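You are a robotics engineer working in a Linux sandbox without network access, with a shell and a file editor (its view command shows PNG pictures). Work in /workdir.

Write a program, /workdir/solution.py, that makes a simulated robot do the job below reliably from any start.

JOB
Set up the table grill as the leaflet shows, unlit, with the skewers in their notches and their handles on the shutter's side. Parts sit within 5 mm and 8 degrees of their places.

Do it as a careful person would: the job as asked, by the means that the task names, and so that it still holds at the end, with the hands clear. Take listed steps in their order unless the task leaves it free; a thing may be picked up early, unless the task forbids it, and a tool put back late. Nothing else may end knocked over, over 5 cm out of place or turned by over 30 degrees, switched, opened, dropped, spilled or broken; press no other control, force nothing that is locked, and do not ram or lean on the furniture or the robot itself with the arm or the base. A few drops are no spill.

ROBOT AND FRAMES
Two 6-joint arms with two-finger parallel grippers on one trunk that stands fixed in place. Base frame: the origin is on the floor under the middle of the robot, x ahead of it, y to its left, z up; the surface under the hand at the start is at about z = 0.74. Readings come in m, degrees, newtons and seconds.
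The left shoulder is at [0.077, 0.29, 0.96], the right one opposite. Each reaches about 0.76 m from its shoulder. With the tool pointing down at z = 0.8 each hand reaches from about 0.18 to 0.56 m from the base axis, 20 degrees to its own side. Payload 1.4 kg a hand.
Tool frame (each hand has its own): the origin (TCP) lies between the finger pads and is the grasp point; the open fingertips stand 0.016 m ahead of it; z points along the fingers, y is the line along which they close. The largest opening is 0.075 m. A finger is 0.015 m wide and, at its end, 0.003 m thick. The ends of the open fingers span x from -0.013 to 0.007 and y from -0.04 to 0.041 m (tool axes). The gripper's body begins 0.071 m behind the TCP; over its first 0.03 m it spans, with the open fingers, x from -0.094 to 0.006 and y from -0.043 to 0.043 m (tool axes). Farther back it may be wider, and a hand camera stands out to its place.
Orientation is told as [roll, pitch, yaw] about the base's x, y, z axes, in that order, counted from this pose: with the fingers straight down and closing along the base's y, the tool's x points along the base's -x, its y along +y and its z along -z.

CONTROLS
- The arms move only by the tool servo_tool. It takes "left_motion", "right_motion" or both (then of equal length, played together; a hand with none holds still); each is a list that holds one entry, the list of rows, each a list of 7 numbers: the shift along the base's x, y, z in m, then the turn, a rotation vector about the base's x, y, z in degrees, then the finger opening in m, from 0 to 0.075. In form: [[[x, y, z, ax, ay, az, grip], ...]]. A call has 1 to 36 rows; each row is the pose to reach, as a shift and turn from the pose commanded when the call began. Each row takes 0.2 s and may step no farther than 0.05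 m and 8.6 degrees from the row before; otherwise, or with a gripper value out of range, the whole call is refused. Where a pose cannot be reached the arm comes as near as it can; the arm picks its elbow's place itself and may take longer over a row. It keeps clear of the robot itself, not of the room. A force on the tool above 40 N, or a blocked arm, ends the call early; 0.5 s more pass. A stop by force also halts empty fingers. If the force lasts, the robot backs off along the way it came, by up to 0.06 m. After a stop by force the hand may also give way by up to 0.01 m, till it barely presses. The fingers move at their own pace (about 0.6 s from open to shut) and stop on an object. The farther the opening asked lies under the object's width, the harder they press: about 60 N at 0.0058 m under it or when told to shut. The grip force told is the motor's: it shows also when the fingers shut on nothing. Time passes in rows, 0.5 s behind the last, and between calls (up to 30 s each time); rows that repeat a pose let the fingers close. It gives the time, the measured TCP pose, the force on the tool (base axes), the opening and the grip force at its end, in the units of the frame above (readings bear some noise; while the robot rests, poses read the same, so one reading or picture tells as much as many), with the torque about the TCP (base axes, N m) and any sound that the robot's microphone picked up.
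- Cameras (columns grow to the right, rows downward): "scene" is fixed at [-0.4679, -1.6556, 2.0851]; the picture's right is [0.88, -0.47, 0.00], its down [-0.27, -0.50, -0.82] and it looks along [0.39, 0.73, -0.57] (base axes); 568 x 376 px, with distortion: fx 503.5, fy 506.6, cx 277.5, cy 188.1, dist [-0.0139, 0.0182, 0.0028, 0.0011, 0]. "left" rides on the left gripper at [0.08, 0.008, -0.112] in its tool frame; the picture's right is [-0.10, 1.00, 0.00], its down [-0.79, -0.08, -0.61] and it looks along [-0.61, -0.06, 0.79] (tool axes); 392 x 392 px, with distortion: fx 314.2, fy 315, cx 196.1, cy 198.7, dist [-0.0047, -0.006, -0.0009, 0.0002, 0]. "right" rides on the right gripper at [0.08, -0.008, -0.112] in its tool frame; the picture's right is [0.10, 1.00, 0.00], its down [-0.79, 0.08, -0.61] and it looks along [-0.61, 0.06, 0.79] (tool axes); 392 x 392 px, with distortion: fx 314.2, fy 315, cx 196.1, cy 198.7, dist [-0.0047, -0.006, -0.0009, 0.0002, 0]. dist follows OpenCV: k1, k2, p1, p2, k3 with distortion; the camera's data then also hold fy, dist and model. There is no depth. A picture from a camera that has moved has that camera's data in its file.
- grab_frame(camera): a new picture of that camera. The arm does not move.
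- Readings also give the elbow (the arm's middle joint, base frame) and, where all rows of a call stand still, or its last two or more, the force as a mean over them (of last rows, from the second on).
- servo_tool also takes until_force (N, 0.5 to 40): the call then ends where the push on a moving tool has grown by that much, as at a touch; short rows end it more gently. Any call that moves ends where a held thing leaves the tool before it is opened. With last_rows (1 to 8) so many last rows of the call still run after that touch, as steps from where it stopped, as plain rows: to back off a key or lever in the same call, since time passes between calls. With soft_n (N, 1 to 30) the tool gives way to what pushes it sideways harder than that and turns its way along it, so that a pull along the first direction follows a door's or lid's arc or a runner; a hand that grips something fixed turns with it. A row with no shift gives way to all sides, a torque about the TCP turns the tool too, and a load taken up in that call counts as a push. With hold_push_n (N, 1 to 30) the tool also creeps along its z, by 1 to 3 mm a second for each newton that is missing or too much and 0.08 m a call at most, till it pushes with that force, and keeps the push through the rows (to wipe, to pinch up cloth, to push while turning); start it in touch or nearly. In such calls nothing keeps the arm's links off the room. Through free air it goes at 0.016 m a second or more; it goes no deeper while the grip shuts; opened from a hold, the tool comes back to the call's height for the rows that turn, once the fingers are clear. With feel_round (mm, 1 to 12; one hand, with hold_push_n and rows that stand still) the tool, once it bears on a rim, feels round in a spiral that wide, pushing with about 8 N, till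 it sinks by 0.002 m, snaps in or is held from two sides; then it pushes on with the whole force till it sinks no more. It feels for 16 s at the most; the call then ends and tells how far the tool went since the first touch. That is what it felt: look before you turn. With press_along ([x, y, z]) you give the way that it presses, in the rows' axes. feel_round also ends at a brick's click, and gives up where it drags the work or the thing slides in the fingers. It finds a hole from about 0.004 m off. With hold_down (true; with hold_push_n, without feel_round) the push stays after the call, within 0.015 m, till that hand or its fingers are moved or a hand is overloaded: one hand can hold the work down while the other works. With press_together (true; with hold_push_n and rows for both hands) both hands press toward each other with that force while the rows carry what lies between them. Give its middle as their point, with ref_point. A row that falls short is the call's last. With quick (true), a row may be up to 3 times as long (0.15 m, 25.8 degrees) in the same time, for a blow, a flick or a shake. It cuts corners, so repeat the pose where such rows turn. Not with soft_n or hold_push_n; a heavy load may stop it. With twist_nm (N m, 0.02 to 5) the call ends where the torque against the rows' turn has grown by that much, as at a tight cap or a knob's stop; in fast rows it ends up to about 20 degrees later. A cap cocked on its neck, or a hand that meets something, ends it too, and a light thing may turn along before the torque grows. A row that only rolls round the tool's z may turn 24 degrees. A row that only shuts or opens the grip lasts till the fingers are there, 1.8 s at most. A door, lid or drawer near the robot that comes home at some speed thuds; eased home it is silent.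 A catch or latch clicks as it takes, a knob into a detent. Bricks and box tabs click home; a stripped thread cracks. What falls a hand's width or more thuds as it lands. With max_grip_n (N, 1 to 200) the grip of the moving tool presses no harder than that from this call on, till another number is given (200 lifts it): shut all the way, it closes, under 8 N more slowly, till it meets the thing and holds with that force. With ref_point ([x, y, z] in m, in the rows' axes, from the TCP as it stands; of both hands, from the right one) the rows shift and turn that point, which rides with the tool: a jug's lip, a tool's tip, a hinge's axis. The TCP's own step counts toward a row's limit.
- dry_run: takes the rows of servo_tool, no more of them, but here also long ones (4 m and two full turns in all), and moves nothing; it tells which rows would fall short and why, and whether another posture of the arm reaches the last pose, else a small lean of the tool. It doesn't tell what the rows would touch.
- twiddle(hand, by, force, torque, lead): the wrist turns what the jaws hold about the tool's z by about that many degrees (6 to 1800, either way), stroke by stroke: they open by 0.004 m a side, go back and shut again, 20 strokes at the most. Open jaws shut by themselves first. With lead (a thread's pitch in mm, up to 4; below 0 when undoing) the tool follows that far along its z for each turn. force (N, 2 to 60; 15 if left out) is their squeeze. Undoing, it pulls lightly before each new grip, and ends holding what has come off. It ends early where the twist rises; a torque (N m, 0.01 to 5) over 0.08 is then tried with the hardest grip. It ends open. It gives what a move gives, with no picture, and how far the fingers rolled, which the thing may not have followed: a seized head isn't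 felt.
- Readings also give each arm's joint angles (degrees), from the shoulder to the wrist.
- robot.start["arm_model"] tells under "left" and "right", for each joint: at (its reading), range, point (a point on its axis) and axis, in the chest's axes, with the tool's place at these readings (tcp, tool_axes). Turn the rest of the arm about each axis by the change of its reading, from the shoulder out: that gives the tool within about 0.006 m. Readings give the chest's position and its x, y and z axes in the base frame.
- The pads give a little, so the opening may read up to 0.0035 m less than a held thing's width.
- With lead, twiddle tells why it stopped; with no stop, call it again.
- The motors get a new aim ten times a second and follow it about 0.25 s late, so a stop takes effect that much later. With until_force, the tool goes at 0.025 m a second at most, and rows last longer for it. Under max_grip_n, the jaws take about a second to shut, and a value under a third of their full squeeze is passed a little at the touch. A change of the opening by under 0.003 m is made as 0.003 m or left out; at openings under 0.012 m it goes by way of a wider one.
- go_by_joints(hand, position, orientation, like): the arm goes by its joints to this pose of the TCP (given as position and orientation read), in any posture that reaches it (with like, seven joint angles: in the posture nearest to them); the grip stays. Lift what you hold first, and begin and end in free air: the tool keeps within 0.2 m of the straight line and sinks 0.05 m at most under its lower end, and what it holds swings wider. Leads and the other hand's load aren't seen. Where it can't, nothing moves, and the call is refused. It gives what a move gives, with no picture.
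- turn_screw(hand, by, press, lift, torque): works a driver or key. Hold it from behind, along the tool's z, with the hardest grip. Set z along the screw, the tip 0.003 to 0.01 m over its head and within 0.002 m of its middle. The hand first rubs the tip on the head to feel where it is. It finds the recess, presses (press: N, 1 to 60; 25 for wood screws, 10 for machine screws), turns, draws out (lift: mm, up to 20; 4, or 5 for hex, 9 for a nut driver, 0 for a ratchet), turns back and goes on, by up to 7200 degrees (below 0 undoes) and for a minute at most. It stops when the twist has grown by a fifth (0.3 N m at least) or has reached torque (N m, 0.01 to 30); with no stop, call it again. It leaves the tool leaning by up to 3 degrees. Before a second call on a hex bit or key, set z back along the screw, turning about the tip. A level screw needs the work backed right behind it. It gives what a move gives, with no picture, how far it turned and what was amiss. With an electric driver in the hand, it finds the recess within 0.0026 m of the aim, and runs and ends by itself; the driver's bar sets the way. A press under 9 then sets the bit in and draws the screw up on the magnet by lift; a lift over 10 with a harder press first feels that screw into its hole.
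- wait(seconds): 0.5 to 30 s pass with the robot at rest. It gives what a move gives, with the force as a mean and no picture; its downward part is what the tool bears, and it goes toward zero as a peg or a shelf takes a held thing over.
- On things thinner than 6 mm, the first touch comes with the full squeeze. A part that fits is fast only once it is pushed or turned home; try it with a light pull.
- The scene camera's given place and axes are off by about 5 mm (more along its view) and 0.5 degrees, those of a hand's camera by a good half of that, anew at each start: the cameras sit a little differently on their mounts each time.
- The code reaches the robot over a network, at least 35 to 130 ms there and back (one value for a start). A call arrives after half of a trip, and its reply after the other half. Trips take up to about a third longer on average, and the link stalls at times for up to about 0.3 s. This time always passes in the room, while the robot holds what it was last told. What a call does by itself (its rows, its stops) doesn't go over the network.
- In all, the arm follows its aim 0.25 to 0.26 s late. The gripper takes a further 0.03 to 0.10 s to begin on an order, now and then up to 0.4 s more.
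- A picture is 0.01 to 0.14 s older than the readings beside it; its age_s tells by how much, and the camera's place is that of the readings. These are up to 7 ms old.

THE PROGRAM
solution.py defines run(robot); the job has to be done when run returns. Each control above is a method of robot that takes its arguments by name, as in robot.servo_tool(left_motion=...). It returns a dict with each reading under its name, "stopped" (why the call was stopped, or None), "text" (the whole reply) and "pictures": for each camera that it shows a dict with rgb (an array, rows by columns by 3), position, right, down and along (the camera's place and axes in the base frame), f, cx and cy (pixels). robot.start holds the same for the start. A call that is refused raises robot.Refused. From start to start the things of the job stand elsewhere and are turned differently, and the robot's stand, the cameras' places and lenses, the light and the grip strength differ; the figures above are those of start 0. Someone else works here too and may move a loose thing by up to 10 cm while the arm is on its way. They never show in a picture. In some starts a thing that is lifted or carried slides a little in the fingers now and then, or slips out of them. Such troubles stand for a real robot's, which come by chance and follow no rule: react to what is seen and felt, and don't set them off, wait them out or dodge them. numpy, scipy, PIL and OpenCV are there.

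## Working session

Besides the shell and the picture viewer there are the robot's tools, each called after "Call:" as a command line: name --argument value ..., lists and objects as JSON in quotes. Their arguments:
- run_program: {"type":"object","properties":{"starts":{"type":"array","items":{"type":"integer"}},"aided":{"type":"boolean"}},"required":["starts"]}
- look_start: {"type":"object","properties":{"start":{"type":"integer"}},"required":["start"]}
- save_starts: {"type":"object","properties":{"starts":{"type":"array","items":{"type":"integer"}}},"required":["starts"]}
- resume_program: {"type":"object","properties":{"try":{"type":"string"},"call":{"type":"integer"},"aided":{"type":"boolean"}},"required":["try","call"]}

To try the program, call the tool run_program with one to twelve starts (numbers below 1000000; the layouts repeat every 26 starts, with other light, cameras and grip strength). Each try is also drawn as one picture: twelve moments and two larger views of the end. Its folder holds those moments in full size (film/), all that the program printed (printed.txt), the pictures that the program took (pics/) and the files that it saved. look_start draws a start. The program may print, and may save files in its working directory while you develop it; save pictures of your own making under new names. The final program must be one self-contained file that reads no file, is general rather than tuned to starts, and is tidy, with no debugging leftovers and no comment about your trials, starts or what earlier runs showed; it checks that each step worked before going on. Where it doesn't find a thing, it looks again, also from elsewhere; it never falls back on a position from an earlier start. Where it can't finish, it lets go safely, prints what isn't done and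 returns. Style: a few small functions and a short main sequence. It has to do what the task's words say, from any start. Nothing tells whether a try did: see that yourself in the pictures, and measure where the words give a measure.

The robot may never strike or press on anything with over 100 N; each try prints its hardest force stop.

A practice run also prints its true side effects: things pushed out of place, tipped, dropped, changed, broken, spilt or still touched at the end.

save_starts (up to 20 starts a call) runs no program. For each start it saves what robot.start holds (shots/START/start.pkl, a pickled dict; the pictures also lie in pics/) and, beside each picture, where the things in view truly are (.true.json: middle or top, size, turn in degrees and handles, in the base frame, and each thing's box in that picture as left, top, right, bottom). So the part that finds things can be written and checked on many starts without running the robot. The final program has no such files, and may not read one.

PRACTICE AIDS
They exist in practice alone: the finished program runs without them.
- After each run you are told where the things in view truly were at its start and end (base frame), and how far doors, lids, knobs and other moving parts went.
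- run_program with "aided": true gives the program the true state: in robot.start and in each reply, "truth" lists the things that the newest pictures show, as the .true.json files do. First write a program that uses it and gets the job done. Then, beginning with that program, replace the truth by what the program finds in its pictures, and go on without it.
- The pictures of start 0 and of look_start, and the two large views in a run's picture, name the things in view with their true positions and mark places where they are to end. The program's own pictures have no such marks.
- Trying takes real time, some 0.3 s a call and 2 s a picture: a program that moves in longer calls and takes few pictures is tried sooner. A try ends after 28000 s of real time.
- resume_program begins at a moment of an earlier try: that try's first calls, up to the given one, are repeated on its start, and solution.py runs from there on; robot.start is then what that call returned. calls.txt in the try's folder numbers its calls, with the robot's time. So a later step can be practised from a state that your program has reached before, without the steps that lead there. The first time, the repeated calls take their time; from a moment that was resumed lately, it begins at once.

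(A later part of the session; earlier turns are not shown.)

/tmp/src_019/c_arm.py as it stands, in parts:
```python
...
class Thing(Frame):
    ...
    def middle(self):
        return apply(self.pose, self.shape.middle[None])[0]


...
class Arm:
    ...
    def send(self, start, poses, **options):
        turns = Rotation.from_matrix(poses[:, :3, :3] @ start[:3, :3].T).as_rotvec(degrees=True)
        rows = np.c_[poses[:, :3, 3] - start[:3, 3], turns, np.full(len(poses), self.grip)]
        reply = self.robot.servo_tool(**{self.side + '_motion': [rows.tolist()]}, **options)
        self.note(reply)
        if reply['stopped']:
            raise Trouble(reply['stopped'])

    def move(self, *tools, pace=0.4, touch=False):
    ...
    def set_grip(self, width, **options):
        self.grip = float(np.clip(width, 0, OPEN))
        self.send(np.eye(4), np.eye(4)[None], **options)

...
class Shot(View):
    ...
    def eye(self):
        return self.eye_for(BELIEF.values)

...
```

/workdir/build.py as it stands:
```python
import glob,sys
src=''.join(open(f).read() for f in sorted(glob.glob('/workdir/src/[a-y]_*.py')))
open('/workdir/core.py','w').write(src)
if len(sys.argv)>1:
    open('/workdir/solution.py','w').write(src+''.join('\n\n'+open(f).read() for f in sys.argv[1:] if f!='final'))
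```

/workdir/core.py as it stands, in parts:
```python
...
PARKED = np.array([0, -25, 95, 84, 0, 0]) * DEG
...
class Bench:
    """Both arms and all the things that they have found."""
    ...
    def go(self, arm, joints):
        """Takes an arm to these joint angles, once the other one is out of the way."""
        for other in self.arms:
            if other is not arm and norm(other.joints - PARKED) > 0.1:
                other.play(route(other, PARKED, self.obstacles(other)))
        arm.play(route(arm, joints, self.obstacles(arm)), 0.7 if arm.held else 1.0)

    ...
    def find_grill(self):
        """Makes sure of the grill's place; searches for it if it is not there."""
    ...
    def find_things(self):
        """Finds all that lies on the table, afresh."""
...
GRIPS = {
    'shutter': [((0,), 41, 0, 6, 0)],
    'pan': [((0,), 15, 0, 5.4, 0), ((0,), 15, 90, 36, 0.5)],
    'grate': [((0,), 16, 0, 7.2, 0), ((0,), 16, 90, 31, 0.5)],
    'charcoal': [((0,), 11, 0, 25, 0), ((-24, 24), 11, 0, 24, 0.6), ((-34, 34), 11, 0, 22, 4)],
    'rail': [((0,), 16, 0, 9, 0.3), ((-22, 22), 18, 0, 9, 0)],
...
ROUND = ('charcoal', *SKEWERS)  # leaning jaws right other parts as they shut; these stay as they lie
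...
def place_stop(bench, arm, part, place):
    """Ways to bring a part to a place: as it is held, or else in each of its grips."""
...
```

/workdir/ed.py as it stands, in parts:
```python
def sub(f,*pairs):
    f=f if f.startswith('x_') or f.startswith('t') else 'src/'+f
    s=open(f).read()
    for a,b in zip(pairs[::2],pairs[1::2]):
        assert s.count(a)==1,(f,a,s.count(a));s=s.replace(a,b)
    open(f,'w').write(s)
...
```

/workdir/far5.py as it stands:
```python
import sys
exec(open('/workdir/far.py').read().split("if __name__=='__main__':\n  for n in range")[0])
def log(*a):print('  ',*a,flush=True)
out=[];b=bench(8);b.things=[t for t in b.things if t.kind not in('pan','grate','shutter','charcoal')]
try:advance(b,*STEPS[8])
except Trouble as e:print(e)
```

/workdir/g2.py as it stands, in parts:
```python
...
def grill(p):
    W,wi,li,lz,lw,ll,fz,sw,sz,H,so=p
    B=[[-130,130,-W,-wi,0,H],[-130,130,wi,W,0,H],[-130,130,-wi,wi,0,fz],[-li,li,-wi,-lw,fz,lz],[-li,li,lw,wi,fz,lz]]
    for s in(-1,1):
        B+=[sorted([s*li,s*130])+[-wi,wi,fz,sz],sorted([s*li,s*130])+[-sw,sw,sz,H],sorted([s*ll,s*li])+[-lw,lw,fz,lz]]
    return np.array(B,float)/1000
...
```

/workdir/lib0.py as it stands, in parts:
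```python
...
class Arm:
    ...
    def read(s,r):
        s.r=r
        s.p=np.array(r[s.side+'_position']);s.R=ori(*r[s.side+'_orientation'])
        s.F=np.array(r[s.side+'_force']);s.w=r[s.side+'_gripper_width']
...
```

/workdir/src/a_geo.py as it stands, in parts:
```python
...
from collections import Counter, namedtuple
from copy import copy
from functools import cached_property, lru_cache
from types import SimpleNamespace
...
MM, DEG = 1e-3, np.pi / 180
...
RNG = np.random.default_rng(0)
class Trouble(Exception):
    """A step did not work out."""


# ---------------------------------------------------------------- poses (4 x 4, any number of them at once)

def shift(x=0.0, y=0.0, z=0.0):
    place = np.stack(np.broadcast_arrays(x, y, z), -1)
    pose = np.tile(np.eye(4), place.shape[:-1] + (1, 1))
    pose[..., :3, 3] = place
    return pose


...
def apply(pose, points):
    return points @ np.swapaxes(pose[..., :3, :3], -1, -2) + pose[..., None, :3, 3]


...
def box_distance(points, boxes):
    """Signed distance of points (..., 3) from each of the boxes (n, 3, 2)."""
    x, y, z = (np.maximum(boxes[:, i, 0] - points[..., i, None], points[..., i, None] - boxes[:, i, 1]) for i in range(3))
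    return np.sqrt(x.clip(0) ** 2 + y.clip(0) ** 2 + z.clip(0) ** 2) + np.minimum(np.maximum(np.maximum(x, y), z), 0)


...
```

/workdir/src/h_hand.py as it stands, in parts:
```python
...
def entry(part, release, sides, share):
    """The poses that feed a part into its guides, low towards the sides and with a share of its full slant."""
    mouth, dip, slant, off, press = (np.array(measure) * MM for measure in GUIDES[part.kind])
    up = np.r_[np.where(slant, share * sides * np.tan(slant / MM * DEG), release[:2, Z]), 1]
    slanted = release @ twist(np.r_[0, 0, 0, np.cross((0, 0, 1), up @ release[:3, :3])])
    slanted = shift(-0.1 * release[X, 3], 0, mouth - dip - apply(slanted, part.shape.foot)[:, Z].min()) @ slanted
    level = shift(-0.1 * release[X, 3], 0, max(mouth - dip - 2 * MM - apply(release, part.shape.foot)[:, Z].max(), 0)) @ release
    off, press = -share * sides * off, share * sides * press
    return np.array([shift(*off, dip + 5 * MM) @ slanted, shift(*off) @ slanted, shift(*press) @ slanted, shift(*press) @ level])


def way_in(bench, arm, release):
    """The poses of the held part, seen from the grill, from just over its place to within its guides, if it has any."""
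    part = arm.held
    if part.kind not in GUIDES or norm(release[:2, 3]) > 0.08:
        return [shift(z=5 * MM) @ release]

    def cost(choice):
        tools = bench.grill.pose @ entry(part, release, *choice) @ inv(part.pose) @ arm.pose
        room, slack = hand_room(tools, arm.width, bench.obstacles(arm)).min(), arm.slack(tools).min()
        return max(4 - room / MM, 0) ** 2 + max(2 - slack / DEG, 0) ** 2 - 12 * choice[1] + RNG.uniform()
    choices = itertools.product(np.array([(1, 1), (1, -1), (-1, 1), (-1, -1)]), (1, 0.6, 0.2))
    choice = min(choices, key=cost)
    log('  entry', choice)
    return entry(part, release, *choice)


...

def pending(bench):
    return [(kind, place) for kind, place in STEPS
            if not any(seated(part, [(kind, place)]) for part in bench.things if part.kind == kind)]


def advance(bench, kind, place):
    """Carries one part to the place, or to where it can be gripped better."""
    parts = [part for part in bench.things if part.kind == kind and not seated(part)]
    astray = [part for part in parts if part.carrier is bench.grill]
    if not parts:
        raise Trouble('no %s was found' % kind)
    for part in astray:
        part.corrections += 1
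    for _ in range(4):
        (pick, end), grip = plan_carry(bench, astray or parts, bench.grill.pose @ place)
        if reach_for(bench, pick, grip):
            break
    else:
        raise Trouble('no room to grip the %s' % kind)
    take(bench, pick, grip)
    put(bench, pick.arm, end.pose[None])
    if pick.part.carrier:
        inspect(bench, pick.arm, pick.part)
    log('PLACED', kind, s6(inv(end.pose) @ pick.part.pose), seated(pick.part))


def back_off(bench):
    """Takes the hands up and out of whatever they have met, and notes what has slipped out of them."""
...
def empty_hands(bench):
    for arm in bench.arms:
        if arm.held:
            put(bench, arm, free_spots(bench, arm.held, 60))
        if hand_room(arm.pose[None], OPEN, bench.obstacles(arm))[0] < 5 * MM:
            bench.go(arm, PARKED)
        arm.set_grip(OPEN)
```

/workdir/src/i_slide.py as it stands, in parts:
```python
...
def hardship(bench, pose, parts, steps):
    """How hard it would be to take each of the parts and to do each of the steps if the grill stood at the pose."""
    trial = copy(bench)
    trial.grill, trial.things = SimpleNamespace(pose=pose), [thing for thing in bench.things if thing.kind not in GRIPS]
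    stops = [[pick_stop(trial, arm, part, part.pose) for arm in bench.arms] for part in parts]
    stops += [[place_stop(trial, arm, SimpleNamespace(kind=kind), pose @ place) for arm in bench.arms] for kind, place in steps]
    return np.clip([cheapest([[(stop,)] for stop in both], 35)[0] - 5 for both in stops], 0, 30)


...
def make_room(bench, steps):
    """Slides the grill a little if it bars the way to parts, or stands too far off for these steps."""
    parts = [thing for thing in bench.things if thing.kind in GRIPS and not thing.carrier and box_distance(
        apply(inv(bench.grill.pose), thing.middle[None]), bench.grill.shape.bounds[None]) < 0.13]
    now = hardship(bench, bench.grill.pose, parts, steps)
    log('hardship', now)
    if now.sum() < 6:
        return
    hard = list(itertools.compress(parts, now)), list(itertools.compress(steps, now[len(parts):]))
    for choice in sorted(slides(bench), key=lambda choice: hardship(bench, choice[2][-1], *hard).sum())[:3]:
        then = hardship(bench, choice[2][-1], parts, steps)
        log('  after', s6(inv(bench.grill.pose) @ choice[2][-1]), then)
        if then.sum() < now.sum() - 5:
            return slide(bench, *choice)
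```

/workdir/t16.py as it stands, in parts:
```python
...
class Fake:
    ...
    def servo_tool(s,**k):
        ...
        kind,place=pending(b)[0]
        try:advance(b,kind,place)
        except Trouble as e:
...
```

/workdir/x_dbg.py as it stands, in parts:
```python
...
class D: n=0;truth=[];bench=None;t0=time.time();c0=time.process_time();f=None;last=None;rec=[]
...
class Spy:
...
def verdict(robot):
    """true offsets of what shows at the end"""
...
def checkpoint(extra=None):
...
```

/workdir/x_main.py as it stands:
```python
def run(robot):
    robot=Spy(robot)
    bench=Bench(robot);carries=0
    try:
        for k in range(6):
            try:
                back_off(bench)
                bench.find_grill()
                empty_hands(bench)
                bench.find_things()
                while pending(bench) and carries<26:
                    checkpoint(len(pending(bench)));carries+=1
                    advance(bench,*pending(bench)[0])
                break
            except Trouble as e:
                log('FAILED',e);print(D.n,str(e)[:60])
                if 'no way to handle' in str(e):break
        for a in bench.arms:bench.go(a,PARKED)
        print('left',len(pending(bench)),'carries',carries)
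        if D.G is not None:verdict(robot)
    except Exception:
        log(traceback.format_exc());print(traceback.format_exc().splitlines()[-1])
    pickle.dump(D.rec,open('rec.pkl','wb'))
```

```bash
cd /workdir; export OMP_NUM_THREADS=1; cat > /tmp/e3.py <<'EOF'
from ed import *
sub('h_hand.py',"    off, press = -share * sides * off, share * sides * press\n","    off, press = np.multiply((-off, press), min(share, 1) * sides)\n",
"return max(4 - room / MM, 0) ** 2 + max(2 - slack / DEG, 0) ** 2 - 12 * choice[1] + RNG.uniform()","return max(4 - room / MM, 0) ** 2 + 2 * max(2 - slack / DEG, 0) ** 2 + 12 * abs(choice[1] - 1) + RNG.uniform()",
"(1, 0.6, 0.2))","(1, 0.6, 0.2, 1.4, 1.8))")
s=open('src/h_hand.py').read();i=s.index('def pending(bench):')
tail=s[i:];open('src/h_hand.py','w').write(s[:i].rstrip()+'\n')
open('src/j_main.py','w').write('\n\n# ---------------------------------------------------------------- the job\n\n'+tail+'''

def take_stock(bench):
    """Frees the hands and finds everything afresh."""
    back_off(bench)
    bench.find_grill()
    empty_hands(bench)
    bench.find_things()


def finish(bench):
    """Lets go of everything and takes the hands clear."""
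    with suppress(*SETBACKS):
        back_off(bench)
        empty_hands(bench)
    for arm in sorted(bench.arms, key=lambda arm: -norm(arm.joints - PARKED)):
        with suppress(*SETBACKS):
            if arm.held:
                arm.send(np.eye(4), shift(z=np.arange(-1, -31, -1) * 0.01), until_force=15)
        with suppress(*SETBACKS):
            arm.held = None
            arm.set_grip(max(arm.grip, arm.width + 8 * MM))
            bench.go(arm, PARKED)


def run(robot):
    bench, tries, in_doubt = Bench(robot), Counter(), True
    while pending(bench) and tries[len(pending(bench))] < 8:
        tries[len(pending(bench))] += 1
        try:
            if in_doubt:
                take_stock(bench)
            advance(bench, pending(bench))
            in_doubt = False
        except SETBACKS as trouble:
            print('Setback:', trouble)
            in_doubt = True
    finish(bench)
    print('Not in place: ' + ', '.join(kind for kind, _ in pending(bench)) if pending(bench) else 'The grill is set up.')
''')
sub('a_geo.py','from copy import copy\n','from contextlib import suppress\nfrom copy import copy\n',
'''    """A step did not work out."""
''','''    """A step did not work out."""


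SETBACKS = Trouble, ValueError  # the latter: a fit or a plan with nothing to go by
''')
sub('c_arm.py',"""        reply = self.robot.servo_tool(**{self.side + '_motion': [rows.tolist()]}, **options)
""","""        try:
            reply = self.robot.servo_tool(**{self.side + '_motion': [rows.tolist()]}, **options)
        except self.robot.Refused as refusal:
            raise Trouble(refusal)
""")
sub('j_main.py','''def advance(bench, kind, place):
    """Carries one part to the place, or to where it can be gripped better."""
''','''def advance(bench, steps):
    """Carries one part to the place of the first of these steps, or to where it can be gripped better."""
    kind, place = steps[0]
''',"""    for part in astray:
        part.corrections += 1
""","""    if kind == 'charcoal' or bench.stuck and [kind for kind, _ in steps].count('rail') == 2:
        make_room(bench, steps[:1])
    for part in astray:
        part.corrections += 1
""")
sub('j_main.py',"""    if kind == 'charcoal' or bench.stuck and [kind for kind, _ in steps].count('rail') == 2:
""","""    if kind != 'shutter' and [kind for kind, _ in steps].count('rail') == 2:
""")
sub('i_slide.py',"""    parts = [thing for thing in bench.things if thing.kind in GRIPS and not thing.carrier and box_distance(
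        apply(inv(bench.grill.pose), thing.middle[None]), bench.grill.shape.bounds[None]) < 0.13]
""","""    kinds = ('rail', *ROUND) if steps[0][0] in ('rail', *ROUND) else steps[0][:1]
    parts = [thing for thing in bench.things if thing.kind in kinds and not thing.carrier and box_distance(
        apply(inv(bench.grill.pose), thing.middle[None]), bench.grill.shape.bounds[None]) < 0.13]
""",
"    stops += [[place_stop(trial, arm, SimpleNamespace(kind=kind), pose @ place) for arm in bench.arms] for kind, place in steps]\n",
"    stops += [[place_stop(trial, arm, SimpleNamespace(kind=kind), pose @ place) for arm in bench.arms] for kind, place in steps]\n")
sub('t16.py',"try:advance(b,kind,place)","try:advance(b,pending(b))")
open('x_main.py','w').write('''_run,_advance=run,advance
def advance(bench,steps):
    checkpoint(len(steps));D.carries=getattr(D,'carries',0)+1;_advance(bench,steps)
_print=print
def print(*a,**k):
    if a and a[0]=='Setback:':
        e=a[1];log('FAILED',e);_print(D.n,str(e)[:60])
        if not isinstance(e,Trouble):log(traceback.format_exc())
        D.noway=getattr(D,'noway',0)+('no way to handle' in str(e))
        if D.noway>=2:raise KeyError('gave up')
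    else:_print(*a,**k)
def run(robot):
    robot=Spy(robot)
    try:
        try:_run(robot)
        except KeyError as e:
            if 'gave up' not in str(e):raise
            finish(D.bench)
        print('left',len(pending(D.bench)),'carries',D.carries)
        if D.G is not None:verdict(robot)
    except Exception:
        log(traceback.format_exc());print(traceback.format_exc().splitlines()[-1])
    pickle.dump(D.rec,open('rec.pkl','wb'))
''')
EOF
PYTHONPATH=. python /tmp/e3.py; python build.py; sed -i 's/advance(b,\*STEPS\[8\])/advance(b,STEPS[8:])/' far5.py; python far5.py 2>&1 | cut -c1-150 | grep -v cheapest | head -24; cat >> t16.py <<'EOF'
EOF

```

```text
   hardship [0.    9.132 4.7  ]
     after (13.0 -22.5 0.0|0.0 0.0 -7.4) [0.    9.132 0.   ]
     after (20.5 -35.5 0.0|0.0 0.0 -11.7) [0.    9.132 0.   ]
     after (0.0 -26.0 0.0|0.0 0.0 -14.7) [0.    9.132 0.   ]
     grip 25.0 -> 25.0
     go r [ 19.891  28.986 115.22   17.004 -41.676 -62.902] miss [-0.  0.  0. -0. -0. -0.] 0.1s
     move miss(base) [ 0. -0.  0.] rot [-0. -0. -0.] F [-0.2  0.5 -0.2]
     move miss(base) [-0. -0.  0.] rot [0. 0. 0.] F [-0.2  0.5 -0.2]
     move miss(base) [ 0. -0.  0.] rot [0. 0. 0.] F [-0.2  0.5 -0.2]
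     grip 0.0 -> 9.0
     move miss(base) [-0.  0.  0.] rot [-0.  0.  0.] F [-0.2  0.5 -0.2]
     go r [ 12.39   51.013  46.199  58.872 -29.04  -87.346] miss [ 0.  0. -0.  0.  0.  0.] 0.2s
     release (-0.0 0.6 10.7|24.0 -0.0 -0.0) opening 20
     entry (array([ 1, -1]), 1.8)
     go r [ 15.468  63.645  36.929  43.475 -37.173 -72.222] miss [ 0. -0.  0. -0.  0.  0.] 0.1s
     move miss(base) [-0. -0.  0.] rot [ 0. -0. -0.] F [-0.2  0.5 -0.2]
     move miss(base) [ 0. -0.  0.] rot [ 0.  0. -0.] F [-0.2  0.5 -0.2]
     move miss(base) [0. 0. 0.] rot [-0.  0.  0.] F [-0.2  0.5 -0.2]
     move miss(base) [-0.  0.  0.] rot [-0. -0.  0.] F [-0.2  0.5 -0.2]
     inside [ 0. -0.  0.] top 0.0
     move miss(base) [-0. -0.  0.] rot [-0. -0. -0.] F [-0.2  0.5 -0.2]
     bottom rail [ 0. -0.  0.] top 0.0
     before release 
     grip 20.5 -> 20.5
```

```bash
cd /workdir; python build.py x_dbg.py x_main.py
```

```text
(no output)
```

Call:
run_program --starts '[53,63,67,76,60,61,65,69,55,57,74,52]' --aided true

```text
start 53: the program did not end by itself; ended at 489 s after 253 calls; force stops 0; side effects: none; picture: runs/022_start53/film.png
truly, at the start (base frame, m): ash pan middle [0.637, -0.213, 0.752], turned 83.0 degrees; fire grate middle [0.342, -0.168, 0.752], turned -90.0 degrees; fire grate middle [0.458, -0.154, 0.752], turned -89.0 degrees; charcoal stick middle [0.342, -0.283, 0.751], turned 22.0 degrees; charcoal stick middle [0.525, -0.266, 0.751], turned -133.0 degrees; charcoal stick middle [0.403, 0.168, 0.751], turned -94.0 degrees; charcoal stick middle [0.403, -0.038, 0.751], turned -89.0 degrees; vent shutter middle [0.289, 0.315, 0.766], turned -92.0 degrees; skewer rail middle [0.3, 0.1, 0.752], turned -90.0 degrees; skewer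 rail middle [0.344, 0.05, 0.752], turned 82.0 degrees; chicken skewer middle [0.664, 0.452, 0.75], turned 169.0 degrees; leek skewer middle [0.37, 0.341, 0.754], turned -171.0 degrees; chicken skewer middle [0.484, 0.337, 0.754], turned -159.0 degrees; leek skewer middle [0.57, 0.366, 0.754], turned 0.0 degrees; chicken skewer middle [0.634, 0.073, 0.75], turned 11.0 degrees; shutter holder middle [0.289, 0.315, 0.748], turned -92.0 degrees
truly, at the end (base frame, m): ash pan middle [0.502, 0.048, 0.772], turned 101.0 degrees; fire grate middle [0.493, 0.104, 0.798], turned -80.0 degrees; fire grate middle [0.514, -0.01, 0.798], turned -80.0 degrees; charcoal stick middle [0.54, -0.005, 0.803], turned 103.0 degrees; charcoal stick middle [0.592, -0.244, 0.751], turned -133.0 degrees; charcoal stick middle [0.513, 0.106, 0.803], turned 100.0 degrees; charcoal stick middle [0.403, -0.038, 0.751], turned -89.0 degrees; vent shutter middle [0.434, 0.035, 0.779], turned 101.0 degrees; skewer rail middle [0.3, 0.1, 0.752], turned -90.0 degrees; skewer rail middle [0.344, 0.05, 0.752], turned 82.0 degrees; chicken skewer middle [0.664, 0.452, 0.75], turned 169.0 degrees; leek skewer middle [0.37, 0.341, 0.754], turned -171.0 degrees; chicken skewer middle [0.484, 0.337, 0.754], turned -159.0 degrees; leek skewer middle [0.57, 0.366, 0.754], turned 0.0 degrees; chicken skewer middle [0.634, 0.073, 0.75], turned 11.0 degrees; clay table grill middle [0.497, 0.046, 0.79], turned -79.0 degrees
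191 the charcoal is not where it was

start 63: the program did not end by itself; ended at 474 s after 226 calls; force stops 0; side effects: none; picture: runs/022_start63/film.png
truly, at the start (base frame, m): ash pan middle [0.614, -0.226, 0.752], turned -89.0 degrees; fire grate middle [0.324, -0.175, 0.752], turned -90.0 degrees; fire grate middle [0.453, -0.166, 0.752], turned -89.0 degrees; charcoal stick middle [0.333, -0.302, 0.751], turned -18.0 degrees; charcoal stick middle [0.452, -0.297, 0.751], turned -4.0 degrees; charcoal stick middle [0.388, 0.069, 0.751], turned -90.0 degrees; charcoal stick middle [0.658, -0.016, 0.751], turned 159.0 degrees; vent shutter middle [0.307, 0.322, 0.766], turned -92.0 degrees; skewer rail middle [0.298, 0.049, 0.752], turned -80.0 degrees; skewer rail middle [0.346, 0.063, 0.752], turned -90.0 degrees; chicken skewer middle [0.387, 0.335, 0.754], turned 1.0 degrees; leek skewer middle [0.74, 0.358, 0.75], turned 70.0 degrees; chicken skewer middle [0.435, 0.336, 0.754], turned 1.0 degrees; leek skewer middle [0.641, 0.139, 0.75], turned -169.0 degrees; chicken skewer middle [0.483, 0.337, 0.754], turned 1.0 degrees; drilled slat middle [0.306, -0.429, 0.75], turned 0.0 degrees
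truly, at the end (base frame, m): ash pan middle [0.483, 0.069, 0.772], turned -75.0 degrees; fire grate middle [0.468, 0.124, 0.798], turned -75.0 degrees; fire grate middle [0.497, 0.013, 0.798], turned -75.0 degrees; charcoal stick middle [0.333, -0.302, 0.751], turned -18.0 degrees; charcoal stick middle [0.519, 0.019, 0.803], turned 105.0 degrees; charcoal stick middle [0.491, 0.125, 0.803], turned -75.0 degrees; charcoal stick middle [0.658, -0.016, 0.751], turned 159.0 degrees; vent shutter middle [0.415, 0.05, 0.779], turned 105.0 degrees; skewer rail middle [0.298, 0.049, 0.752], turned -80.0 degrees; skewer rail middle [0.346, 0.063, 0.752], turned -90.0 degrees; chicken skewer middle [0.387, 0.335, 0.754], turned 1.0 degrees; leek skewer middle [0.74, 0.358, 0.75], turned 70.0 degrees; chicken skewer middle [0.435, 0.336, 0.754], turned 1.0 degrees; leek skewer middle [0.641, 0.139, 0.75], turned -169.0 degrees; chicken skewer middle [0.483, 0.337, 0.754], turned 1.0 degrees; clay table grill middle [0.476, 0.065, 0.79], turned -75.0 degrees

start 67: the simulator could not run this start; take another

start 76: the simulator could not run this start; take another

start 60: the program ran to its end; ended at 1522 s after 740 calls; force stops 0; side effects: none; picture: runs/022_start60/film.png
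truly, at the start (base frame, m): ash pan middle [0.727, -0.309, 0.752], turned -81.0 degrees; fire grate middle [0.428, -0.237, 0.752], turned -87.0 degrees; fire grate middle [0.56, -0.264, 0.752], turned -81.0 degrees; charcoal stick middle [0.415, -0.363, 0.751], turned 5.0 degrees; charcoal stick middle [0.585, -0.396, 0.751], turned -25.0 degrees; charcoal stick middle [0.509, 0.039, 0.751], turned -88.0 degrees; charcoal stick middle [0.506, -0.07, 0.751], turned -93.0 degrees; vent shutter middle [0.414, 0.271, 0.766], turned -107.0 degrees; skewer rail middle [0.402, -0.018, 0.752], turned -90.0 degrees; skewer rail middle [0.455, -0.017, 0.752], turned -85.0 degrees; chicken skewer middle [0.49, 0.225, 0.754], turned 0.0 degrees; leek skewer middle [0.609, 0.225, 0.754], turned 175.0 degrees; chicken skewer middle [0.538, 0.225, 0.754], turned 0.0 degrees; leek skewer middle [0.682, 0.225, 0.754], turned 0.0 degrees; chicken skewer middle [0.75, 0.158, 0.75], turned -171.0 degrees; shutter holder middle [0.414, 0.271, 0.748], turned -107.0 degrees
truly, at the end (base frame, m): fire grate middle [0.578, 0.044, 0.798], turned -88.0 degrees; fire grate middle [0.584, -0.068, 0.798], turned -88.0 degrees; charcoal stick middle [0.562, -0.069, 0.803], turned 94.0 degrees; charcoal stick middle [0.609, -0.067, 0.803], turned -85.0 degrees; charcoal stick middle [0.602, 0.044, 0.803], turned -87.0 degrees; vent shutter middle [0.51, -0.017, 0.779], turned 92.0 degrees; skewer rail middle [0.538, -0.015, 0.839], turned 92.0 degrees; skewer rail middle [0.623, -0.012, 0.839], turned -88.0 degrees; chicken skewer middle [0.56, 0.073, 0.846], turned -88.0 degrees; leek skewer middle [0.559, 0.03, 0.846], turned -88.0 degrees; chicken skewer middle [0.562, -0.014,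 0.846], turned -88.0 degrees; leek skewer middle [0.564, -0.057, 0.846], turned -88.0 degrees; chicken skewer middle [0.75, 0.158, 0.75], turned -171.0 degrees; shutter holder middle [0.414, 0.271, 0.748], turned -107.0 degrees; drilled slat middle [0.406, -0.529, 0.75], turned 0.0 degrees
128 stopped in row 4 (right hand): the held thing left the tool;
527 the leek does not go into its place
697 no way to handle the chicken
730 no way to handle the chicken
left 1 carries 22
14 seen; char 10.5, char 3.1, char 3.3, chic 227.7 -83/0, leek 3.7

start 61: the simulator could not run this start; take another

start 65: the program ran to its end; ended at 311 s after 174 calls; force stops 0; side effects: gr pan on the floor; picture: runs/022_start65/film.png
truly, at the start (base frame, m): ash pan middle [0.687, -0.237, 0.752], turned 84.0 degrees; fire grate middle [0.4, -0.219, 0.752], turned -4.0 degrees; fire grate middle [0.574, -0.196, 0.752], turned 89.0 degrees; charcoal stick middle [0.362, -0.325, 0.751], turned 1.0 degrees; charcoal stick middle [0.534, -0.321, 0.751], turned -95.0 degrees; charcoal stick middle [0.441, 0.099, 0.751], turned -93.0 degrees; charcoal stick middle [0.454, -0.095, 0.751], turned 89.0 degrees; vent shutter middle [0.358, 0.3, 0.766], turned -85.0 degrees; skewer rail middle [0.351, 0.003, 0.752], turned -81.0 degrees; skewer rail middle [0.403, 0.053, 0.752], turned -89.0 degrees; chicken skewer middle [0.435, 0.316, 0.754], turned -1.0 degrees; leek skewer middle [0.579, 0.313, 0.754], turned -1.0 degrees; chicken skewer middle [0.483, 0.315, 0.754], turned -1.0 degrees; leek skewer middle [0.627, 0.312, 0.754], turned -1.0 degrees; chicken skewer middle [0.714, 0.244, 0.75], turned 164.0 degrees; shutter holder middle [0.358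, 0.3, 0.748], turned -85.0 degrees
truly, at the end (base frame, m): fire grate middle [0.4, -0.219, 0.752], turned -4.0 degrees; fire grate middle [0.574, -0.196, 0.752], turned 89.0 degrees; charcoal stick middle [0.362, -0.325, 0.751], turned 1.0 degrees; charcoal stick middle [0.534, -0.321, 0.751], turned -95.0 degrees; charcoal stick middle [0.441, 0.099, 0.751], turned -93.0 degrees; charcoal stick middle [0.454, -0.095, 0.751], turned 89.0 degrees; vent shutter middle [0.496, 0.012, 0.779], turned -90.0 degrees; skewer rail middle [0.351, 0.003, 0.752], turned -81.0 degrees; skewer rail middle [0.403, 0.053, 0.752], turned -89.0 degrees; chicken skewer middle [0.435, 0.316, 0.754], turned -1.0 degrees; leek skewer middle [0.579, 0.313, 0.754], turned -1.0 degrees; chicken skewer middle [0.483, 0.315, 0.754], turned -1.0 degrees; leek skewer middle [0.627, 0.312, 0.754], turned -1.0 degrees; chicken skewer middle [0.714, 0.244, 0.75], turned 164.0 degrees; shutter holder middle [0.358, 0.3, 0.748], turned -85.0 degrees; drilled slat middle [0.356, -0.479, 0.75], turned 0.0 degrees
69 the pan is not where it was
127 no way to handle the pan
133 min() iterable argument is empty
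139 min() iterable argument is empty
143 min() iterable argument is empty
156 min() iterable argument is empty
160 min() iterable argument is empty
164 min() iterable argument is empty
Not in place: pan, grate, grate, charcoal, charcoal, charcoal, charcoal, rail, rail, chicken, leek, chicken, leek, chicken
left 14 carries 3
15 seen; char 115.3, char 118.2, char 282.9 -5/0, char 339.0 -89/0, chic 237.7 74/0, chic 242.4 89/0, chic 260.6 89/0, grat 159.9, grat 246.6 86/0, leek 273.6 89/0, leek 281.8 89/0, pan 970.3 -30/0, rail 153.6, rail 193.2 9/0

start 69: the program ran to its end; ended at 969 s after 501 calls; force stops 0; side effects: none; picture: runs/022_start69/film.png
truly, at the start (base frame, m): ash pan middle [0.593, -0.237, 0.752], turned -84.0 degrees; fire grate middle [0.265, -0.207, 0.752], turned -86.0 degrees; fire grate middle [0.411, -0.199, 0.752], turned -85.0 degrees; charcoal stick middle [0.312, -0.323, 0.751], turned -145.0 degrees; charcoal stick middle [0.459, -0.317, 0.751], turned -162.0 degrees; charcoal stick middle [0.356, 0.107, 0.751], turned 84.0 degrees; charcoal stick middle [0.597, -0.049, 0.751], turned 73.0 degrees; vent shutter middle [0.256, 0.31, 0.766], turned -93.0 degrees; skewer rail middle [0.246, 0.047, 0.752], turned 83.0 degrees; skewer rail middle [0.303, 0.01, 0.752], turned -95.0 degrees; chicken skewer middle [0.338, 0.28, 0.754], turned -1.0 degrees; leek skewer middle [0.482, 0.278, 0.754], turned -1.0 degrees; chicken skewer middle [0.386, 0.28, 0.754], turned -1.0 degrees; leek skewer middle [0.706, 0.312, 0.75], turned -6.0 degrees; chicken skewer middle [0.523, 0.255, 0.754], turned 180.0 degrees; clay table grill middle [0.46, 0.013, 0.79], turned -90.0 degrees
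truly, at the end (base frame, m): fire grate middle [0.465, 0.069, 0.798], turned -90.0 degrees; fire grate middle [0.467, -0.043, 0.798], turned 90.0 degrees; charcoal stick middle [0.441, 0.069, 0.803], turned -90.0 degrees; charcoal stick middle [0.491, -0.045, 0.803], turned -90.0 degrees; charcoal stick middle [0.491, 0.07, 0.803], turned 88.0 degrees; vent shutter middle [0.397, 0.012, 0.779], turned 90.0 degrees; skewer rail middle [0.423, 0.011, 0.839], turned 90.0 degrees; skewer rail middle [0.51, 0.011, 0.839], turned -90.0 degrees; chicken skewer middle [0.448, -0.076, 0.846], turned -90.0 degrees; leek skewer middle [0.451, 0.056, 0.846], turned -90.0 degrees; chicken skewer middle [0.451, 0.1, 0.846], turned -90.0 degrees; leek skewer middle [0.45, -0.033, 0.846], turned -90.0 degrees; chicken skewer middle [0.45, 0.012, 0.846], turned -90.0 degrees; shutter holder middle [0.256, 0.31, 0.748], turned -93.0 degrees; drilled slat middle [0.256, -0.479, 0.75], turned 0.0 degrees; drilled slat middle [0.312, -0.479, 0.75], turned 0.0 degrees
64 the pan is not where it was
The grill is set up.
left 0 carries 17
15 seen;

start 55: the simulator could not run this start; take another

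start 57: the program ran to its end; ended at 227 s after 130 calls; force stops 0; side effects: gr pan on the floor; picture: runs/022_start57/film.png
truly, at the start (base frame, m): ash pan middle [0.592, -0.139, 0.752], turned -95.0 degrees; fire grate middle [0.34, -0.117, 0.752], turned 171.0 degrees; fire grate middle [0.468, -0.115, 0.752], turned -89.0 degrees; charcoal stick middle [0.306, -0.226, 0.751], turned 150.0 degrees; charcoal stick middle [0.453, -0.223, 0.751], turned -170.0 degrees; charcoal stick middle [0.648, 0.174, 0.751], turned -23.0 degrees; charcoal stick middle [0.405, 0.141, 0.751], turned -93.0 degrees; vent shutter middle [0.308, 0.372, 0.766], turned -92.0 degrees; skewer rail middle [0.308, 0.095, 0.752], turned -86.0 degrees; skewer rail middle [0.354, 0.09, 0.752], turned -92.0 degrees; chicken skewer middle [0.388, 0.387, 0.754], turned 6.0 degrees; leek skewer middle [0.531, 0.402, 0.754], turned 6.0 degrees; chicken skewer middle [0.435, 0.392, 0.754], turned 6.0 degrees; leek skewer middle [0.665, 0.414, 0.75], turned 91.0 degrees; chicken skewer middle [0.483, 0.397, 0.754], turned 6.0 degrees; clay table grill middle [0.511, 0.113, 0.79], turned -90.0 degrees
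truly, at the end (base frame, m): fire grate middle [0.34, -0.117, 0.752], turned 171.0 degrees; fire grate middle [0.468, -0.115, 0.752], turned -89.0 degrees; charcoal stick middle [0.306, -0.226, 0.751], turned 150.0 degrees; charcoal stick middle [0.453, -0.223, 0.751], turned -170.0 degrees; charcoal stick middle [0.648, 0.174, 0.751], turned -23.0 degrees; charcoal stick middle [0.405, 0.141, 0.751], turned -93.0 degrees; vent shutter middle [0.447, 0.112, 0.779], turned -90.0 degrees; skewer rail middle [0.308, 0.095, 0.752], turned -86.0 degrees; skewer rail middle [0.354, 0.09, 0.752], turned -92.0 degrees; chicken skewer middle [0.388, 0.387, 0.754], turned 6.0 degrees; leek skewer middle [0.531, 0.402, 0.754], turned 6.0 degrees; chicken skewer middle [0.435, 0.392, 0.754], turned 6.0 degrees; leek skewer middle [0.665, 0.414, 0.75], turned 91.0 degrees; chicken skewer middle [0.483, 0.397, 0.754], turned 6.0 degrees; drilled slat middle [0.308, -0.379, 0.75], turned 0.0 degrees; shutter holder middle [0.308, 0.372, 0.748], turned -92.0 degrees
82 no way to handle the pan
96 min() iterable argument is empty
100 min() iterable argument is empty
104 min() iterable argument is empty
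108 min() iterable argument is empty
112 min() iterable argument is empty
116 min() iterable argument is empty
120 min() iterable argument is empty
Not in place: pan, grate, grate, charcoal, charcoal, charcoal, charcoal, rail, rail, chicken, leek, chicken, leek, chicken
left 14 carries 2
15 seen; char 105.6, char 120.0 67/0, char 286.6 -80/0, char 342.3 60/0, chic 218.1 -84/0, chic 222.6 -84/0, chic 236.6 -84/0, grat 183.6, grat 251.4 81/0, leek 264.5 -84/0, leek 320.9, pan 844.1 -63/160, rail 149.2, rail 187.5

start 74: the program ran to its end; ended at 1107 s after 551 calls; force stops 0; side effects: none; picture: runs/022_start74/film.png
truly, at the start (base frame, m): ash pan middle [0.707, 0.252, 0.752], turned 151.0 degrees; fire grate middle [0.443, 0.086, 0.752], turned -67.0 degrees; fire grate middle [0.565, 0.175, 0.752], turned -73.0 degrees; charcoal stick middle [0.525, -0.014, 0.751], turned 101.0 degrees; charcoal stick middle [0.638, 0.082, 0.751], turned 65.0 degrees; charcoal stick middle [0.297, 0.346, 0.751], turned -35.0 degrees; charcoal stick middle [0.438, 0.542, 0.751], turned -150.0 degrees; skewer rail middle [0.256, 0.242, 0.752], turned 143.0 degrees; skewer rail middle [0.307, 0.253, 0.752], turned -45.0 degrees; chicken skewer middle [0.179, 0.526, 0.754], turned 41.0 degrees; leek skewer middle [0.288, 0.62, 0.754], turned 41.0 degrees; chicken skewer middle [0.215, 0.557, 0.754], turned 41.0 degrees; leek skewer middle [0.31, 0.688, 0.754], turned 42.0 degrees; clay table grill middle [0.423, 0.37, 0.79], turned -45.0 degrees; drilled slat middle [0.626, -0.123, 0.75], turned 45.0 degrees; drilled slat middle [0.666, -0.083, 0.75], turned 45.0 degrees
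truly, at the end (base frame, m): ash pan middle [0.428, 0.373, 0.772], turned -45.0 degrees; fire grate middle [0.387, 0.415, 0.798], turned -45.0 degrees; fire grate middle [0.466, 0.332, 0.798], turned 135.0 degrees; charcoal stick middle [0.372, 0.4, 0.803], turned 137.0 degrees; charcoal stick middle [0.449, 0.319, 0.803], turned 136.0 degrees; charcoal stick middle [0.483, 0.351, 0.803], turned -44.0 degrees; charcoal stick middle [0.404, 0.433, 0.803], turned 132.0 degrees; vent shutter middle [0.378, 0.324, 0.779], turned 134.0 degrees; skewer rail middle [0.396, 0.343, 0.839], turned 135.0 degrees; skewer rail middle [0.459, 0.404, 0.839], turned -45.0 degrees; chicken skewer middle [0.353, 0.424, 0.846], turned -45.0 degrees; leek skewer middle [0.383, 0.392, 0.846], turned -45.0 degrees; chicken skewer middle [0.478, 0.3, 0.846], turned -45.0 degrees; leek skewer middle [0.448, 0.332, 0.846], turned -45.0 degrees; chicken skewer middle [0.416, 0.363, 0.846], turned -45.0 degrees; clay table grill middle [0.423, 0.37, 0.79], turned -45.0 degrees
51 the shutter is not where it was
119 the pan was not gripped well
The grill is set up.
left 0 carries 18
15 seen; char 3.5

start 52: the program did not end by itself; ended at 502 s after 272 calls; force stops 0; side effects: none; picture: runs/022_start52/film.png
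truly, at the start (base frame, m): ash pan middle [0.57, -0.258, 0.752], turned -84.0 degrees; fire grate middle [0.273, -0.205, 0.752], turned 126.0 degrees; fire grate middle [0.419, -0.192, 0.752], turned -92.0 degrees; charcoal stick middle [0.293, -0.326, 0.751], turned -14.0 degrees; charcoal stick middle [0.45, -0.353, 0.751], turned 6.0 degrees; charcoal stick middle [0.593, -0.063, 0.751], turned 124.0 degrees; charcoal stick middle [0.342, 0.009, 0.751], turned -69.0 degrees; vent shutter middle [0.251, 0.286, 0.766], turned -91.0 degrees; skewer rail middle [0.249, 0.02, 0.752], turned 96.0 degrees; skewer rail middle [0.296, 0.013, 0.752], turned -90.0 degrees; chicken skewer middle [0.335, 0.241, 0.754], turned 176.0 degrees; leek skewer middle [0.484, 0.276, 0.754], turned 0.0 degrees; leek skewer middle [0.532, 0.276, 0.754], turned 0.0 degrees; chicken skewer middle [0.606, 0.209, 0.75], turned 170.0 degrees; clay table grill middle [0.46, 0.013, 0.79], turned -90.0 degrees; shutter holder middle [0.251, 0.286, 0.748], turned -91.0 degrees
truly, at the end (base frame, m): ash pan middle [0.468, 0.011, 0.772], turned 90.0 degrees; fire grate middle [0.467, -0.044, 0.798], turned -90.0 degrees; fire grate middle [0.467, 0.071, 0.798], turned -90.0 degrees; charcoal stick middle [0.445, 0.068, 0.803], turned 92.0 degrees; charcoal stick middle [0.492, -0.043, 0.803], turned 91.0 degrees; charcoal stick middle [0.593, -0.063, 0.751], turned 124.0 degrees; charcoal stick middle [0.492, 0.069, 0.803], turned -90.0 degrees; vent shutter middle [0.397, 0.012, 0.779], turned -90.0 degrees; skewer rail middle [0.249, 0.02, 0.752], turned 96.0 degrees; skewer rail middle [0.296, 0.013, 0.752], turned -90.0 degrees; chicken skewer middle [0.335, 0.241, 0.754], turned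 176.0 degrees; leek skewer middle [0.484, 0.276, 0.754], turned 0.0 degrees; chicken skewer middle [0.447, 0.44, 0.75], turned -70.0 degrees; leek skewer middle [0.532, 0.276, 0.754], turned 0.0 degrees; chicken skewer middle [0.606, 0.209, 0.75], turned 170.0 degrees; clay table grill middle [0.46, 0.013, 0.79], turned -90.0 degrees
206 stopped in row 18 (right hand): the held thing left the tool
```

```bash
cd /workdir; for s in 53 63 52; do tail -3 runs/022_start$s/printed.txt | cut -c1-200; tail -2 runs/022_start$s/log.txt | cut -c1-150; done; ls runs/022_start67 2>&1 | head; free -m; dmesg 2>/dev/null | tail -3; cat /sys/fs/cgroup/memory.max /sys/fs/cgroup/memory.events /sys/fs/cgroup/memory.peak 2>/dev/null; cat lg.py; python lg.py 022 57 60-100 | cut -c1-160 | head -70
```

```text
191 the charcoal is not where it was
[253]   cheapest inf 8.0s
[253]   cheapest 5.8 0.1s
[226]   cheapest inf 22.6s
[226]   cheapest 0.0 0.0s
206 stopped in row 18 (right hand): the held thing left the tool
[272]   cheapest inf 7.6s
[272]   cheapest 3.6 0.0s
ck
log.txt
ov
pics
printed.txt
solution.py
               total        used        free      shared  buff/cache   available
Mem:            3984         370        3320          13         524        3613
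Swap:              0           0           0
import sys,glob,re
run=glob.glob('/workdir/runs/%03d_start%s'%(int(sys.argv[1]),sys.argv[2]))[0]
for l in open(run+'/log.txt'):
    m=re.match(r'\[(\d+)\]',l)
    if m and any(int(a.split('-')[0])<=int(m[1])<=int(a.split('-')[-1]) for a in sys.argv[3:]) and 'TEXT stopped' not in l:
        l=re.sub(r' +',' ',l.rstrip());l=re.sub(r' rot \[.*?\]','',l).replace('vs truth','T').replace('miss(base) ','').replace('[ ','[')
        print(l[:150])
[60] go l [-37.7 55. 52.3 82.9 -15.2 49.7] miss [-0.1 -0.3 -0.1 0.1 0.1 0. ] 0.1s
[61] loc l grill 0.92 491 moved (-1.1 -2.4 -0.2|-0.3 0.2 -0.0) T [5.7 -2.3 -0. ]
[61] inspect shutter 0.94 (-0.6 -0.8 0.0|-1.4 -0.1 -0.1)
[61] inspected shutter 0.94 err [-0.7 -0.5 0.1] tilt 0 TRUE [1. 0.8 -0.1] yaw 0 tilt 0
[61] PLACED shutter (-0.9 -0.6 0.0|-1.4 -0.1 -0.1) True
[61] CHECKPOINT 14 cpu 13 wall 519
[61] cheapest 0.4 0.0s
[61] cheapest 0.0 0.1s
[61] hardship [0. 0.]
[61] cheapest inf 0.3s
[61] cheapest 0.4 0.0s
[61] cheapest 10.6 0.1s
[62] grip 21.0 -> 20.7
[64] go r [4.4 69. 38.5 65.2 -40.2 -78.6] miss [0. 0.3 -1. 0.7 0.4 -0.1] 0.1s
[65] loc r pan 0.78*/0.79 473 moved (5.2 2.0 -2.2|-1.1 0.7 0.2) T [-4.8 0.4 -0. ] tilt 0
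[65] loc r platter 0.70*/0.69 126 moved (0.0 -0.0 -0.0|-0.0 -0.0 0.0) T
[65] loc r grate 0.90*/0.92 324 moved (4.4 0.2 1.0|0.4 -0.3 2.8) T [-3.9 -1.7 -0. ] tilt 0
[65] loc r rail 0.86*/0.81 153 moved (3.6 4.0 1.1|0.1 -0.2 -0.5) T [-6.3 -2.4 -0. ] tilt 0
[65] loc r rail 0.75*/0.68 72 moved (-2.1 0.3 0.4|-0.0 0.1 2.1) T [-5.1 1.4 -0. ] tilt 0
[65] loc r leek 0.85*/0.86 115 moved (-3.2 2.8 -1.6|0.1 -0.1 1.6) T [-3.8 0.4 0.6] tilt 0
[66] move [-1.5 0.3 -0.8] F [-1.4 -0.2 0.6]
[67] loc r pan 0.74*/0.79 441 moved (-0.6 0.1 0.3|0.1 0.1 -0.3) T [-2.4 0.4 -0. ] tilt 0
[68] move [-0.9 -0.1 1. ] F [1.7 -0.4 0.8]
[69] move [-0.4 -0.3 -1.2] F [-2.3 -0.6 -0.2]
[70] grip 0.0 -> 5.4
[71] move [-0.7 -0.2 -2.5] F [8.1 1. -1. ]
[71] cheapest 20.7 0.0s
[72] go r [38.7 60.1 41.5 38.4 -13.3 -48.2] miss [0.1 0.1 -0.1 1.1 -0.2 -0.4] 1.5s
[73] loc r pan 0.79*/0.82/0.81 384 moved (1.4 0.1 1.2|0.3 -0.2 0.1) T [-1.5 4.5 2.2] tilt 21
[73] loc r grill 0.91 198 moved (-0.4 3.5 1.7|0.1 0.2 -0.2) T [6.4 -4.8 -0. ]
[73] cheapest 19.6 0.0s
[73] release (-0.0 2.5 27.9|0.0 -18.8 179.0) opening 17
[73] entry (array([1, -1]), 1.8)
[74] go r [37.3 54.4 58.2 27.1 -27.7 -48.6] miss [0.1 0.4 -0.8 0.7 0.9 0.3] 0.1s
[75] move [0.5 -0.4 5.7] F [-0.4 0. 0.5]
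[76] loc r pan 0.73*/0.72/0.72 383 moved (-0.1 0.0 -0.0|0.1 0.0 -0.0) T [-1.8 1.3 0.6] tilt 15
[76] loc r grill 0.94 160 moved (-0.2 0.5 -0.4|-0.1 0.1 0.1) T [6.7 -4.9 -0. ]
[77] move [0.8 1. -0.4] F [-0.9 -0.1 -0.2]
[78] move [-0.3 0.3 -0.3] F [0.5 0.5 -0.2]
[79] move [1.3 3.9 3.2] F [-3.4 -1.3 -1. ]
[79] inside [-4.3 1.5 3.4] top 5.6
[80] move [-0.6 1. 1. ] F [-4. -3.5 -0.5]
[81] loc r pan 0.50/0.53/0.86* 142 moved (3.3 0.1 16.1|0.0 9.3 0.0) T [-8. -4.7 15.7] tilt 13
[81] loc r grill 0.94 152 moved (-0.9 -1.7 -0.2|-0.1 -0.0 0.2) T [5.5 -4.2 -0. ]
[81] bottom pan [-2.9 -2.1 16.9] top 32.0
[82] move [0.9 0.3 -3.1] F [-1.4 -0.3 -2.4]
[82] TROUBLE in cheapest : no way to handle the pan
[82] FAILED no way to handle the pan
[84] move [0.1 0.1 -1. ] F [-0.4 0.4 -2.1]
[85] go r [41.8 49. 47.3 60.2 -1.2 78.7] miss [0.3 2.7 -6.7 4.8 0.9 -0.8] 0.1s
[86] loc r grill 0.31*/0.31 494 moved (-0.0 -0.0 0.0|0.0 -0.0 0.0) T [5.5 -4.2 -0. ]
[87] go r [43.5 52.3 41. 65.3 4.4 76.3] miss [-0. -0.4 0.8 -0.5 -0.2 0.4] 0.1s
[88] loc r grill 0.30*/0.30 485 moved (-0.0 -0.0 0.0|-0.0 -0.0 0.0) T [5.5 -4.2 -0. ]
[90] go l [-14.9 15. 84.9 67.2 6.8 -19.5] miss [0.1 -0.2 -0.3 0.7 -0.1 0.2] 0.7s
[91] loc l grill 992 moved (-0.1 -0.1 -0.3|-0.0 -0.0 0.0) T
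[92] go l [-21.3 36.4 77.1 54.3 -4. -10.1] miss [-0.1 0.3 0.2 -0.3 0.5 -0.5] 0.1s
[93] loc l grill 0.94 753 moved (-0.5 0.2 -0.1|0.1 0.1 -0.2) T [5.6 -3.8 -0. ]
[94] go l [-26.5 47.6 58.3 66.9 -9.9 -27.8] miss [-0.2 -0. -0.3 0.1 -0.1 0.5] 0.1s
[95] loc l grill 0.92 709 moved (-0.9 -0.2 0.1|-0.0 0.2 0.1) T [5.5 -3.6 -0. ]
[96] grip 75.0 -> 74.8
[96] FAILED min() iterable argument is empty
[96] Traceback (most recent call last):
[98] go l [-9.1 51.5 44.4 79.4 17.7 14.8] miss [-0.2 -0. 0. -0.2 -0.7 -0.6] 0.1s
[99] loc l grill 0.94 749 moved (1.4 -0.3 0.5|-0.0 -0.2 -0.1) T [5.2 -3.9 0. ]
[100] grip 75.0 -> 74.8
[100] FAILED min() iterable argument is empty
[100] Traceback (most recent call last):
```

```bash
cd /workdir; python mv.py 022 2>&1 | tail; grep -h -E "slide short|after \(|hardship" runs/022_start{53,63,67}/log.txt | grep -v -E "hardship \[[0. ]*\]" | cut -c1-110; grep -E "PLACED|inspected|FAILED|STOPPED" runs/022_start60/log.txt | cut -c1-130 | sed -n '6,60p' | grep -E "char|leek|FAIL|STOP"
```

```text
Traceback (most recent call last):
  File "/workdir/mv.py", line 5, in <module>
    rec=pickle.load(open(d+'/rec.pkl','rb'));L=open(d+'/log.txt').read().split('\n');G=None;P=[];out=[]
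                    ~~~~^^^^^^^^^^^^^^^^^^^
FileNotFoundError: [Errno 2] No such file or directory: 'runs/022_start52/rec.pkl'
[143] hardship [ 0.  0.  0. 30.  0.]
[143]   after (26.0 0.0 0.0|-0.0 0.0 10.7) [0. 0. 0. 0. 0.]
[151]   slide short [  3.3 -20.   -0. ]
[152]   slide short [  7.7 -14.6  -0. ]
[153]   slide short [  8.2 -12.5  -0. ]
[154]   slide short [10.6 -7.2 -0. ]
[155]   slide short [ 9.5 -6.2 -0. ]
[156]   slide short [ 7.8 -3.8 -0. ]
[137] hardship [ 0.  21.6  0.   1.8  0. ]
[137]   after (-13.0 -22.5 0.0|-0.0 -0.0 7.4) [0.  3.4 0.  0.  0. ]
[145]   slide short [-27.4   5.4  -0. ]
[146]   slide short [-19.2   5.6   0. ]
[147]   slide short [-16.7   5.9   0. ]
[148]   slide short [-7.2  5.2  0. ]
[149]   slide short [-5.6  4.7  0. ]
[150]   slide short [ 0.4  3.7 -0. ]
[180] hardship [0.  0.  8.8 0.  0. ]
[180]   after (13.0 -22.5 0.0|-0.0 -0.0 5.3) [0.  0.  3.9 0.  0. ]
[180]   after (22.5 -13.0 -0.0|0.0 -0.0 11.2) [0.  0.  4.6 0.  0. ]
[180]   after (13.0 -22.5 0.0|-0.0 -0.0 -7.4) [0.  0.  7.2 0.  0. ]
[208] hardship [0.  0.  8.9 0.  0. ]
[208]   after (13.0 -22.5 0.0|-0.0 0.0 5.3) [0.  0.  3.9 0.  0. ]
[216]   slide short [-15.7 -16.3  -0. ]
[217]   slide short [-14.1 -14.6  -0. ]
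[218]   slide short [-11.3 -13.1  -0. ]
[219]   slide short [-3.9 -8.2 -0. ]
[220]   slide short [-1.8 -5.1 -0. ]
[221]   slide short [ 2.3 -1.2 -0. ]
[138] hardship [ 0. 30.  0.  0.  0.]
[138]   after (41.0 0.0 0.0|0.0 0.0 16.8) [0.  1.5 0.  0.  0. ]
[146]   slide short [  8.  -36.4  -0. ]
[147]   slide short [  9.8 -33.7  -0. ]
[148]   slide short [ 13.2 -27.8  -0. ]
[149]   slide short [ 15.3 -21.8  -0. ]
[150]   slide short [ 15.2 -20.9  -0. ]
[151]   slide short [ 15.3 -20.7  -0. ]
[182] hardship [0.  0.  1.4 0.  0. ]
[226] hardship [0.  0.  1.5 0.  0. ]
[256] hardship [0.  0.  1.5 0.  0. ]
[284] hardship [0.  0.  1.5 0. ]
[128] STOPPED stopped in row 4 (right hand): the held thing left the tool; the commanded pose is now the measured one
[128] FAILED stopped in row 4 (right hand): the held thing left the tool; the commanded pose is now the measured one
[214]   inspected charcoal 0.90/0.89 err [-0.9  0.7 -0.3] tilt 0 TRUE [-1.   1.1  0.2] yaw 0 tilt 0
[214] PLACED charcoal (-1.2 1.7 -0.1|0.2 1.8 179.0) True
[241]   inspected charcoal 0.85/0.90 err [-1.3 -0.1  0.3] tilt 0 TRUE [-1.   1.1  0.2] yaw 2 tilt 0
[241] PLACED charcoal (-3.0 1.5 0.6|-0.1 3.2 -179.2) True
[282] PLACED charcoal (0.0 -0.0 -0.0|-0.0 -0.0 0.0) False
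[312]   inspected charcoal 0.90/0.97 err [-4.8  1.8 -0.2] tilt 0 TRUE [ 8.1 -1.8  0.2] yaw 1 tilt 0
[312] PLACED charcoal (3.0 -0.5 0.1|-0.0 -2.4 -179.1) True
[355]   inspected charcoal 0.94 err [ 1.1  0.2 -0.2] tilt 0 TRUE [-0.5  3.1  0.2] yaw 2 tilt 0
[355] PLACED charcoal (-0.7 3.7 -0.1|0.2 -3.7 -178.5) True
[527] FAILED the leek does not go into its place
[603]   inspected leek 0.89/0.89 err [-0.4  0.5  0.3] tilt 0 TRUE [ 0.5 -3.6 -0.1] yaw 0 tilt 0
[603] PLACED leek (-3.1 -0.3 0.2|-0.1 0.0 -0.6) True
[673] PLACED leek (0.1 -0.0 -0.0|-0.0 -0.0 0.0) False
[697]   inspected leek 0.89/0.92 err [-0.1  0.1 -0.2] tilt 0 TRUE [-0.4 -1.7 -0.1] yaw 0 tilt 0
[697] PLACED leek (-1.6 0.7 -0.3|1.3 -0.1 -0.1) True
[697] FAILED no way to handle the chicken
[730] FAILED no way to handle the chicken
```

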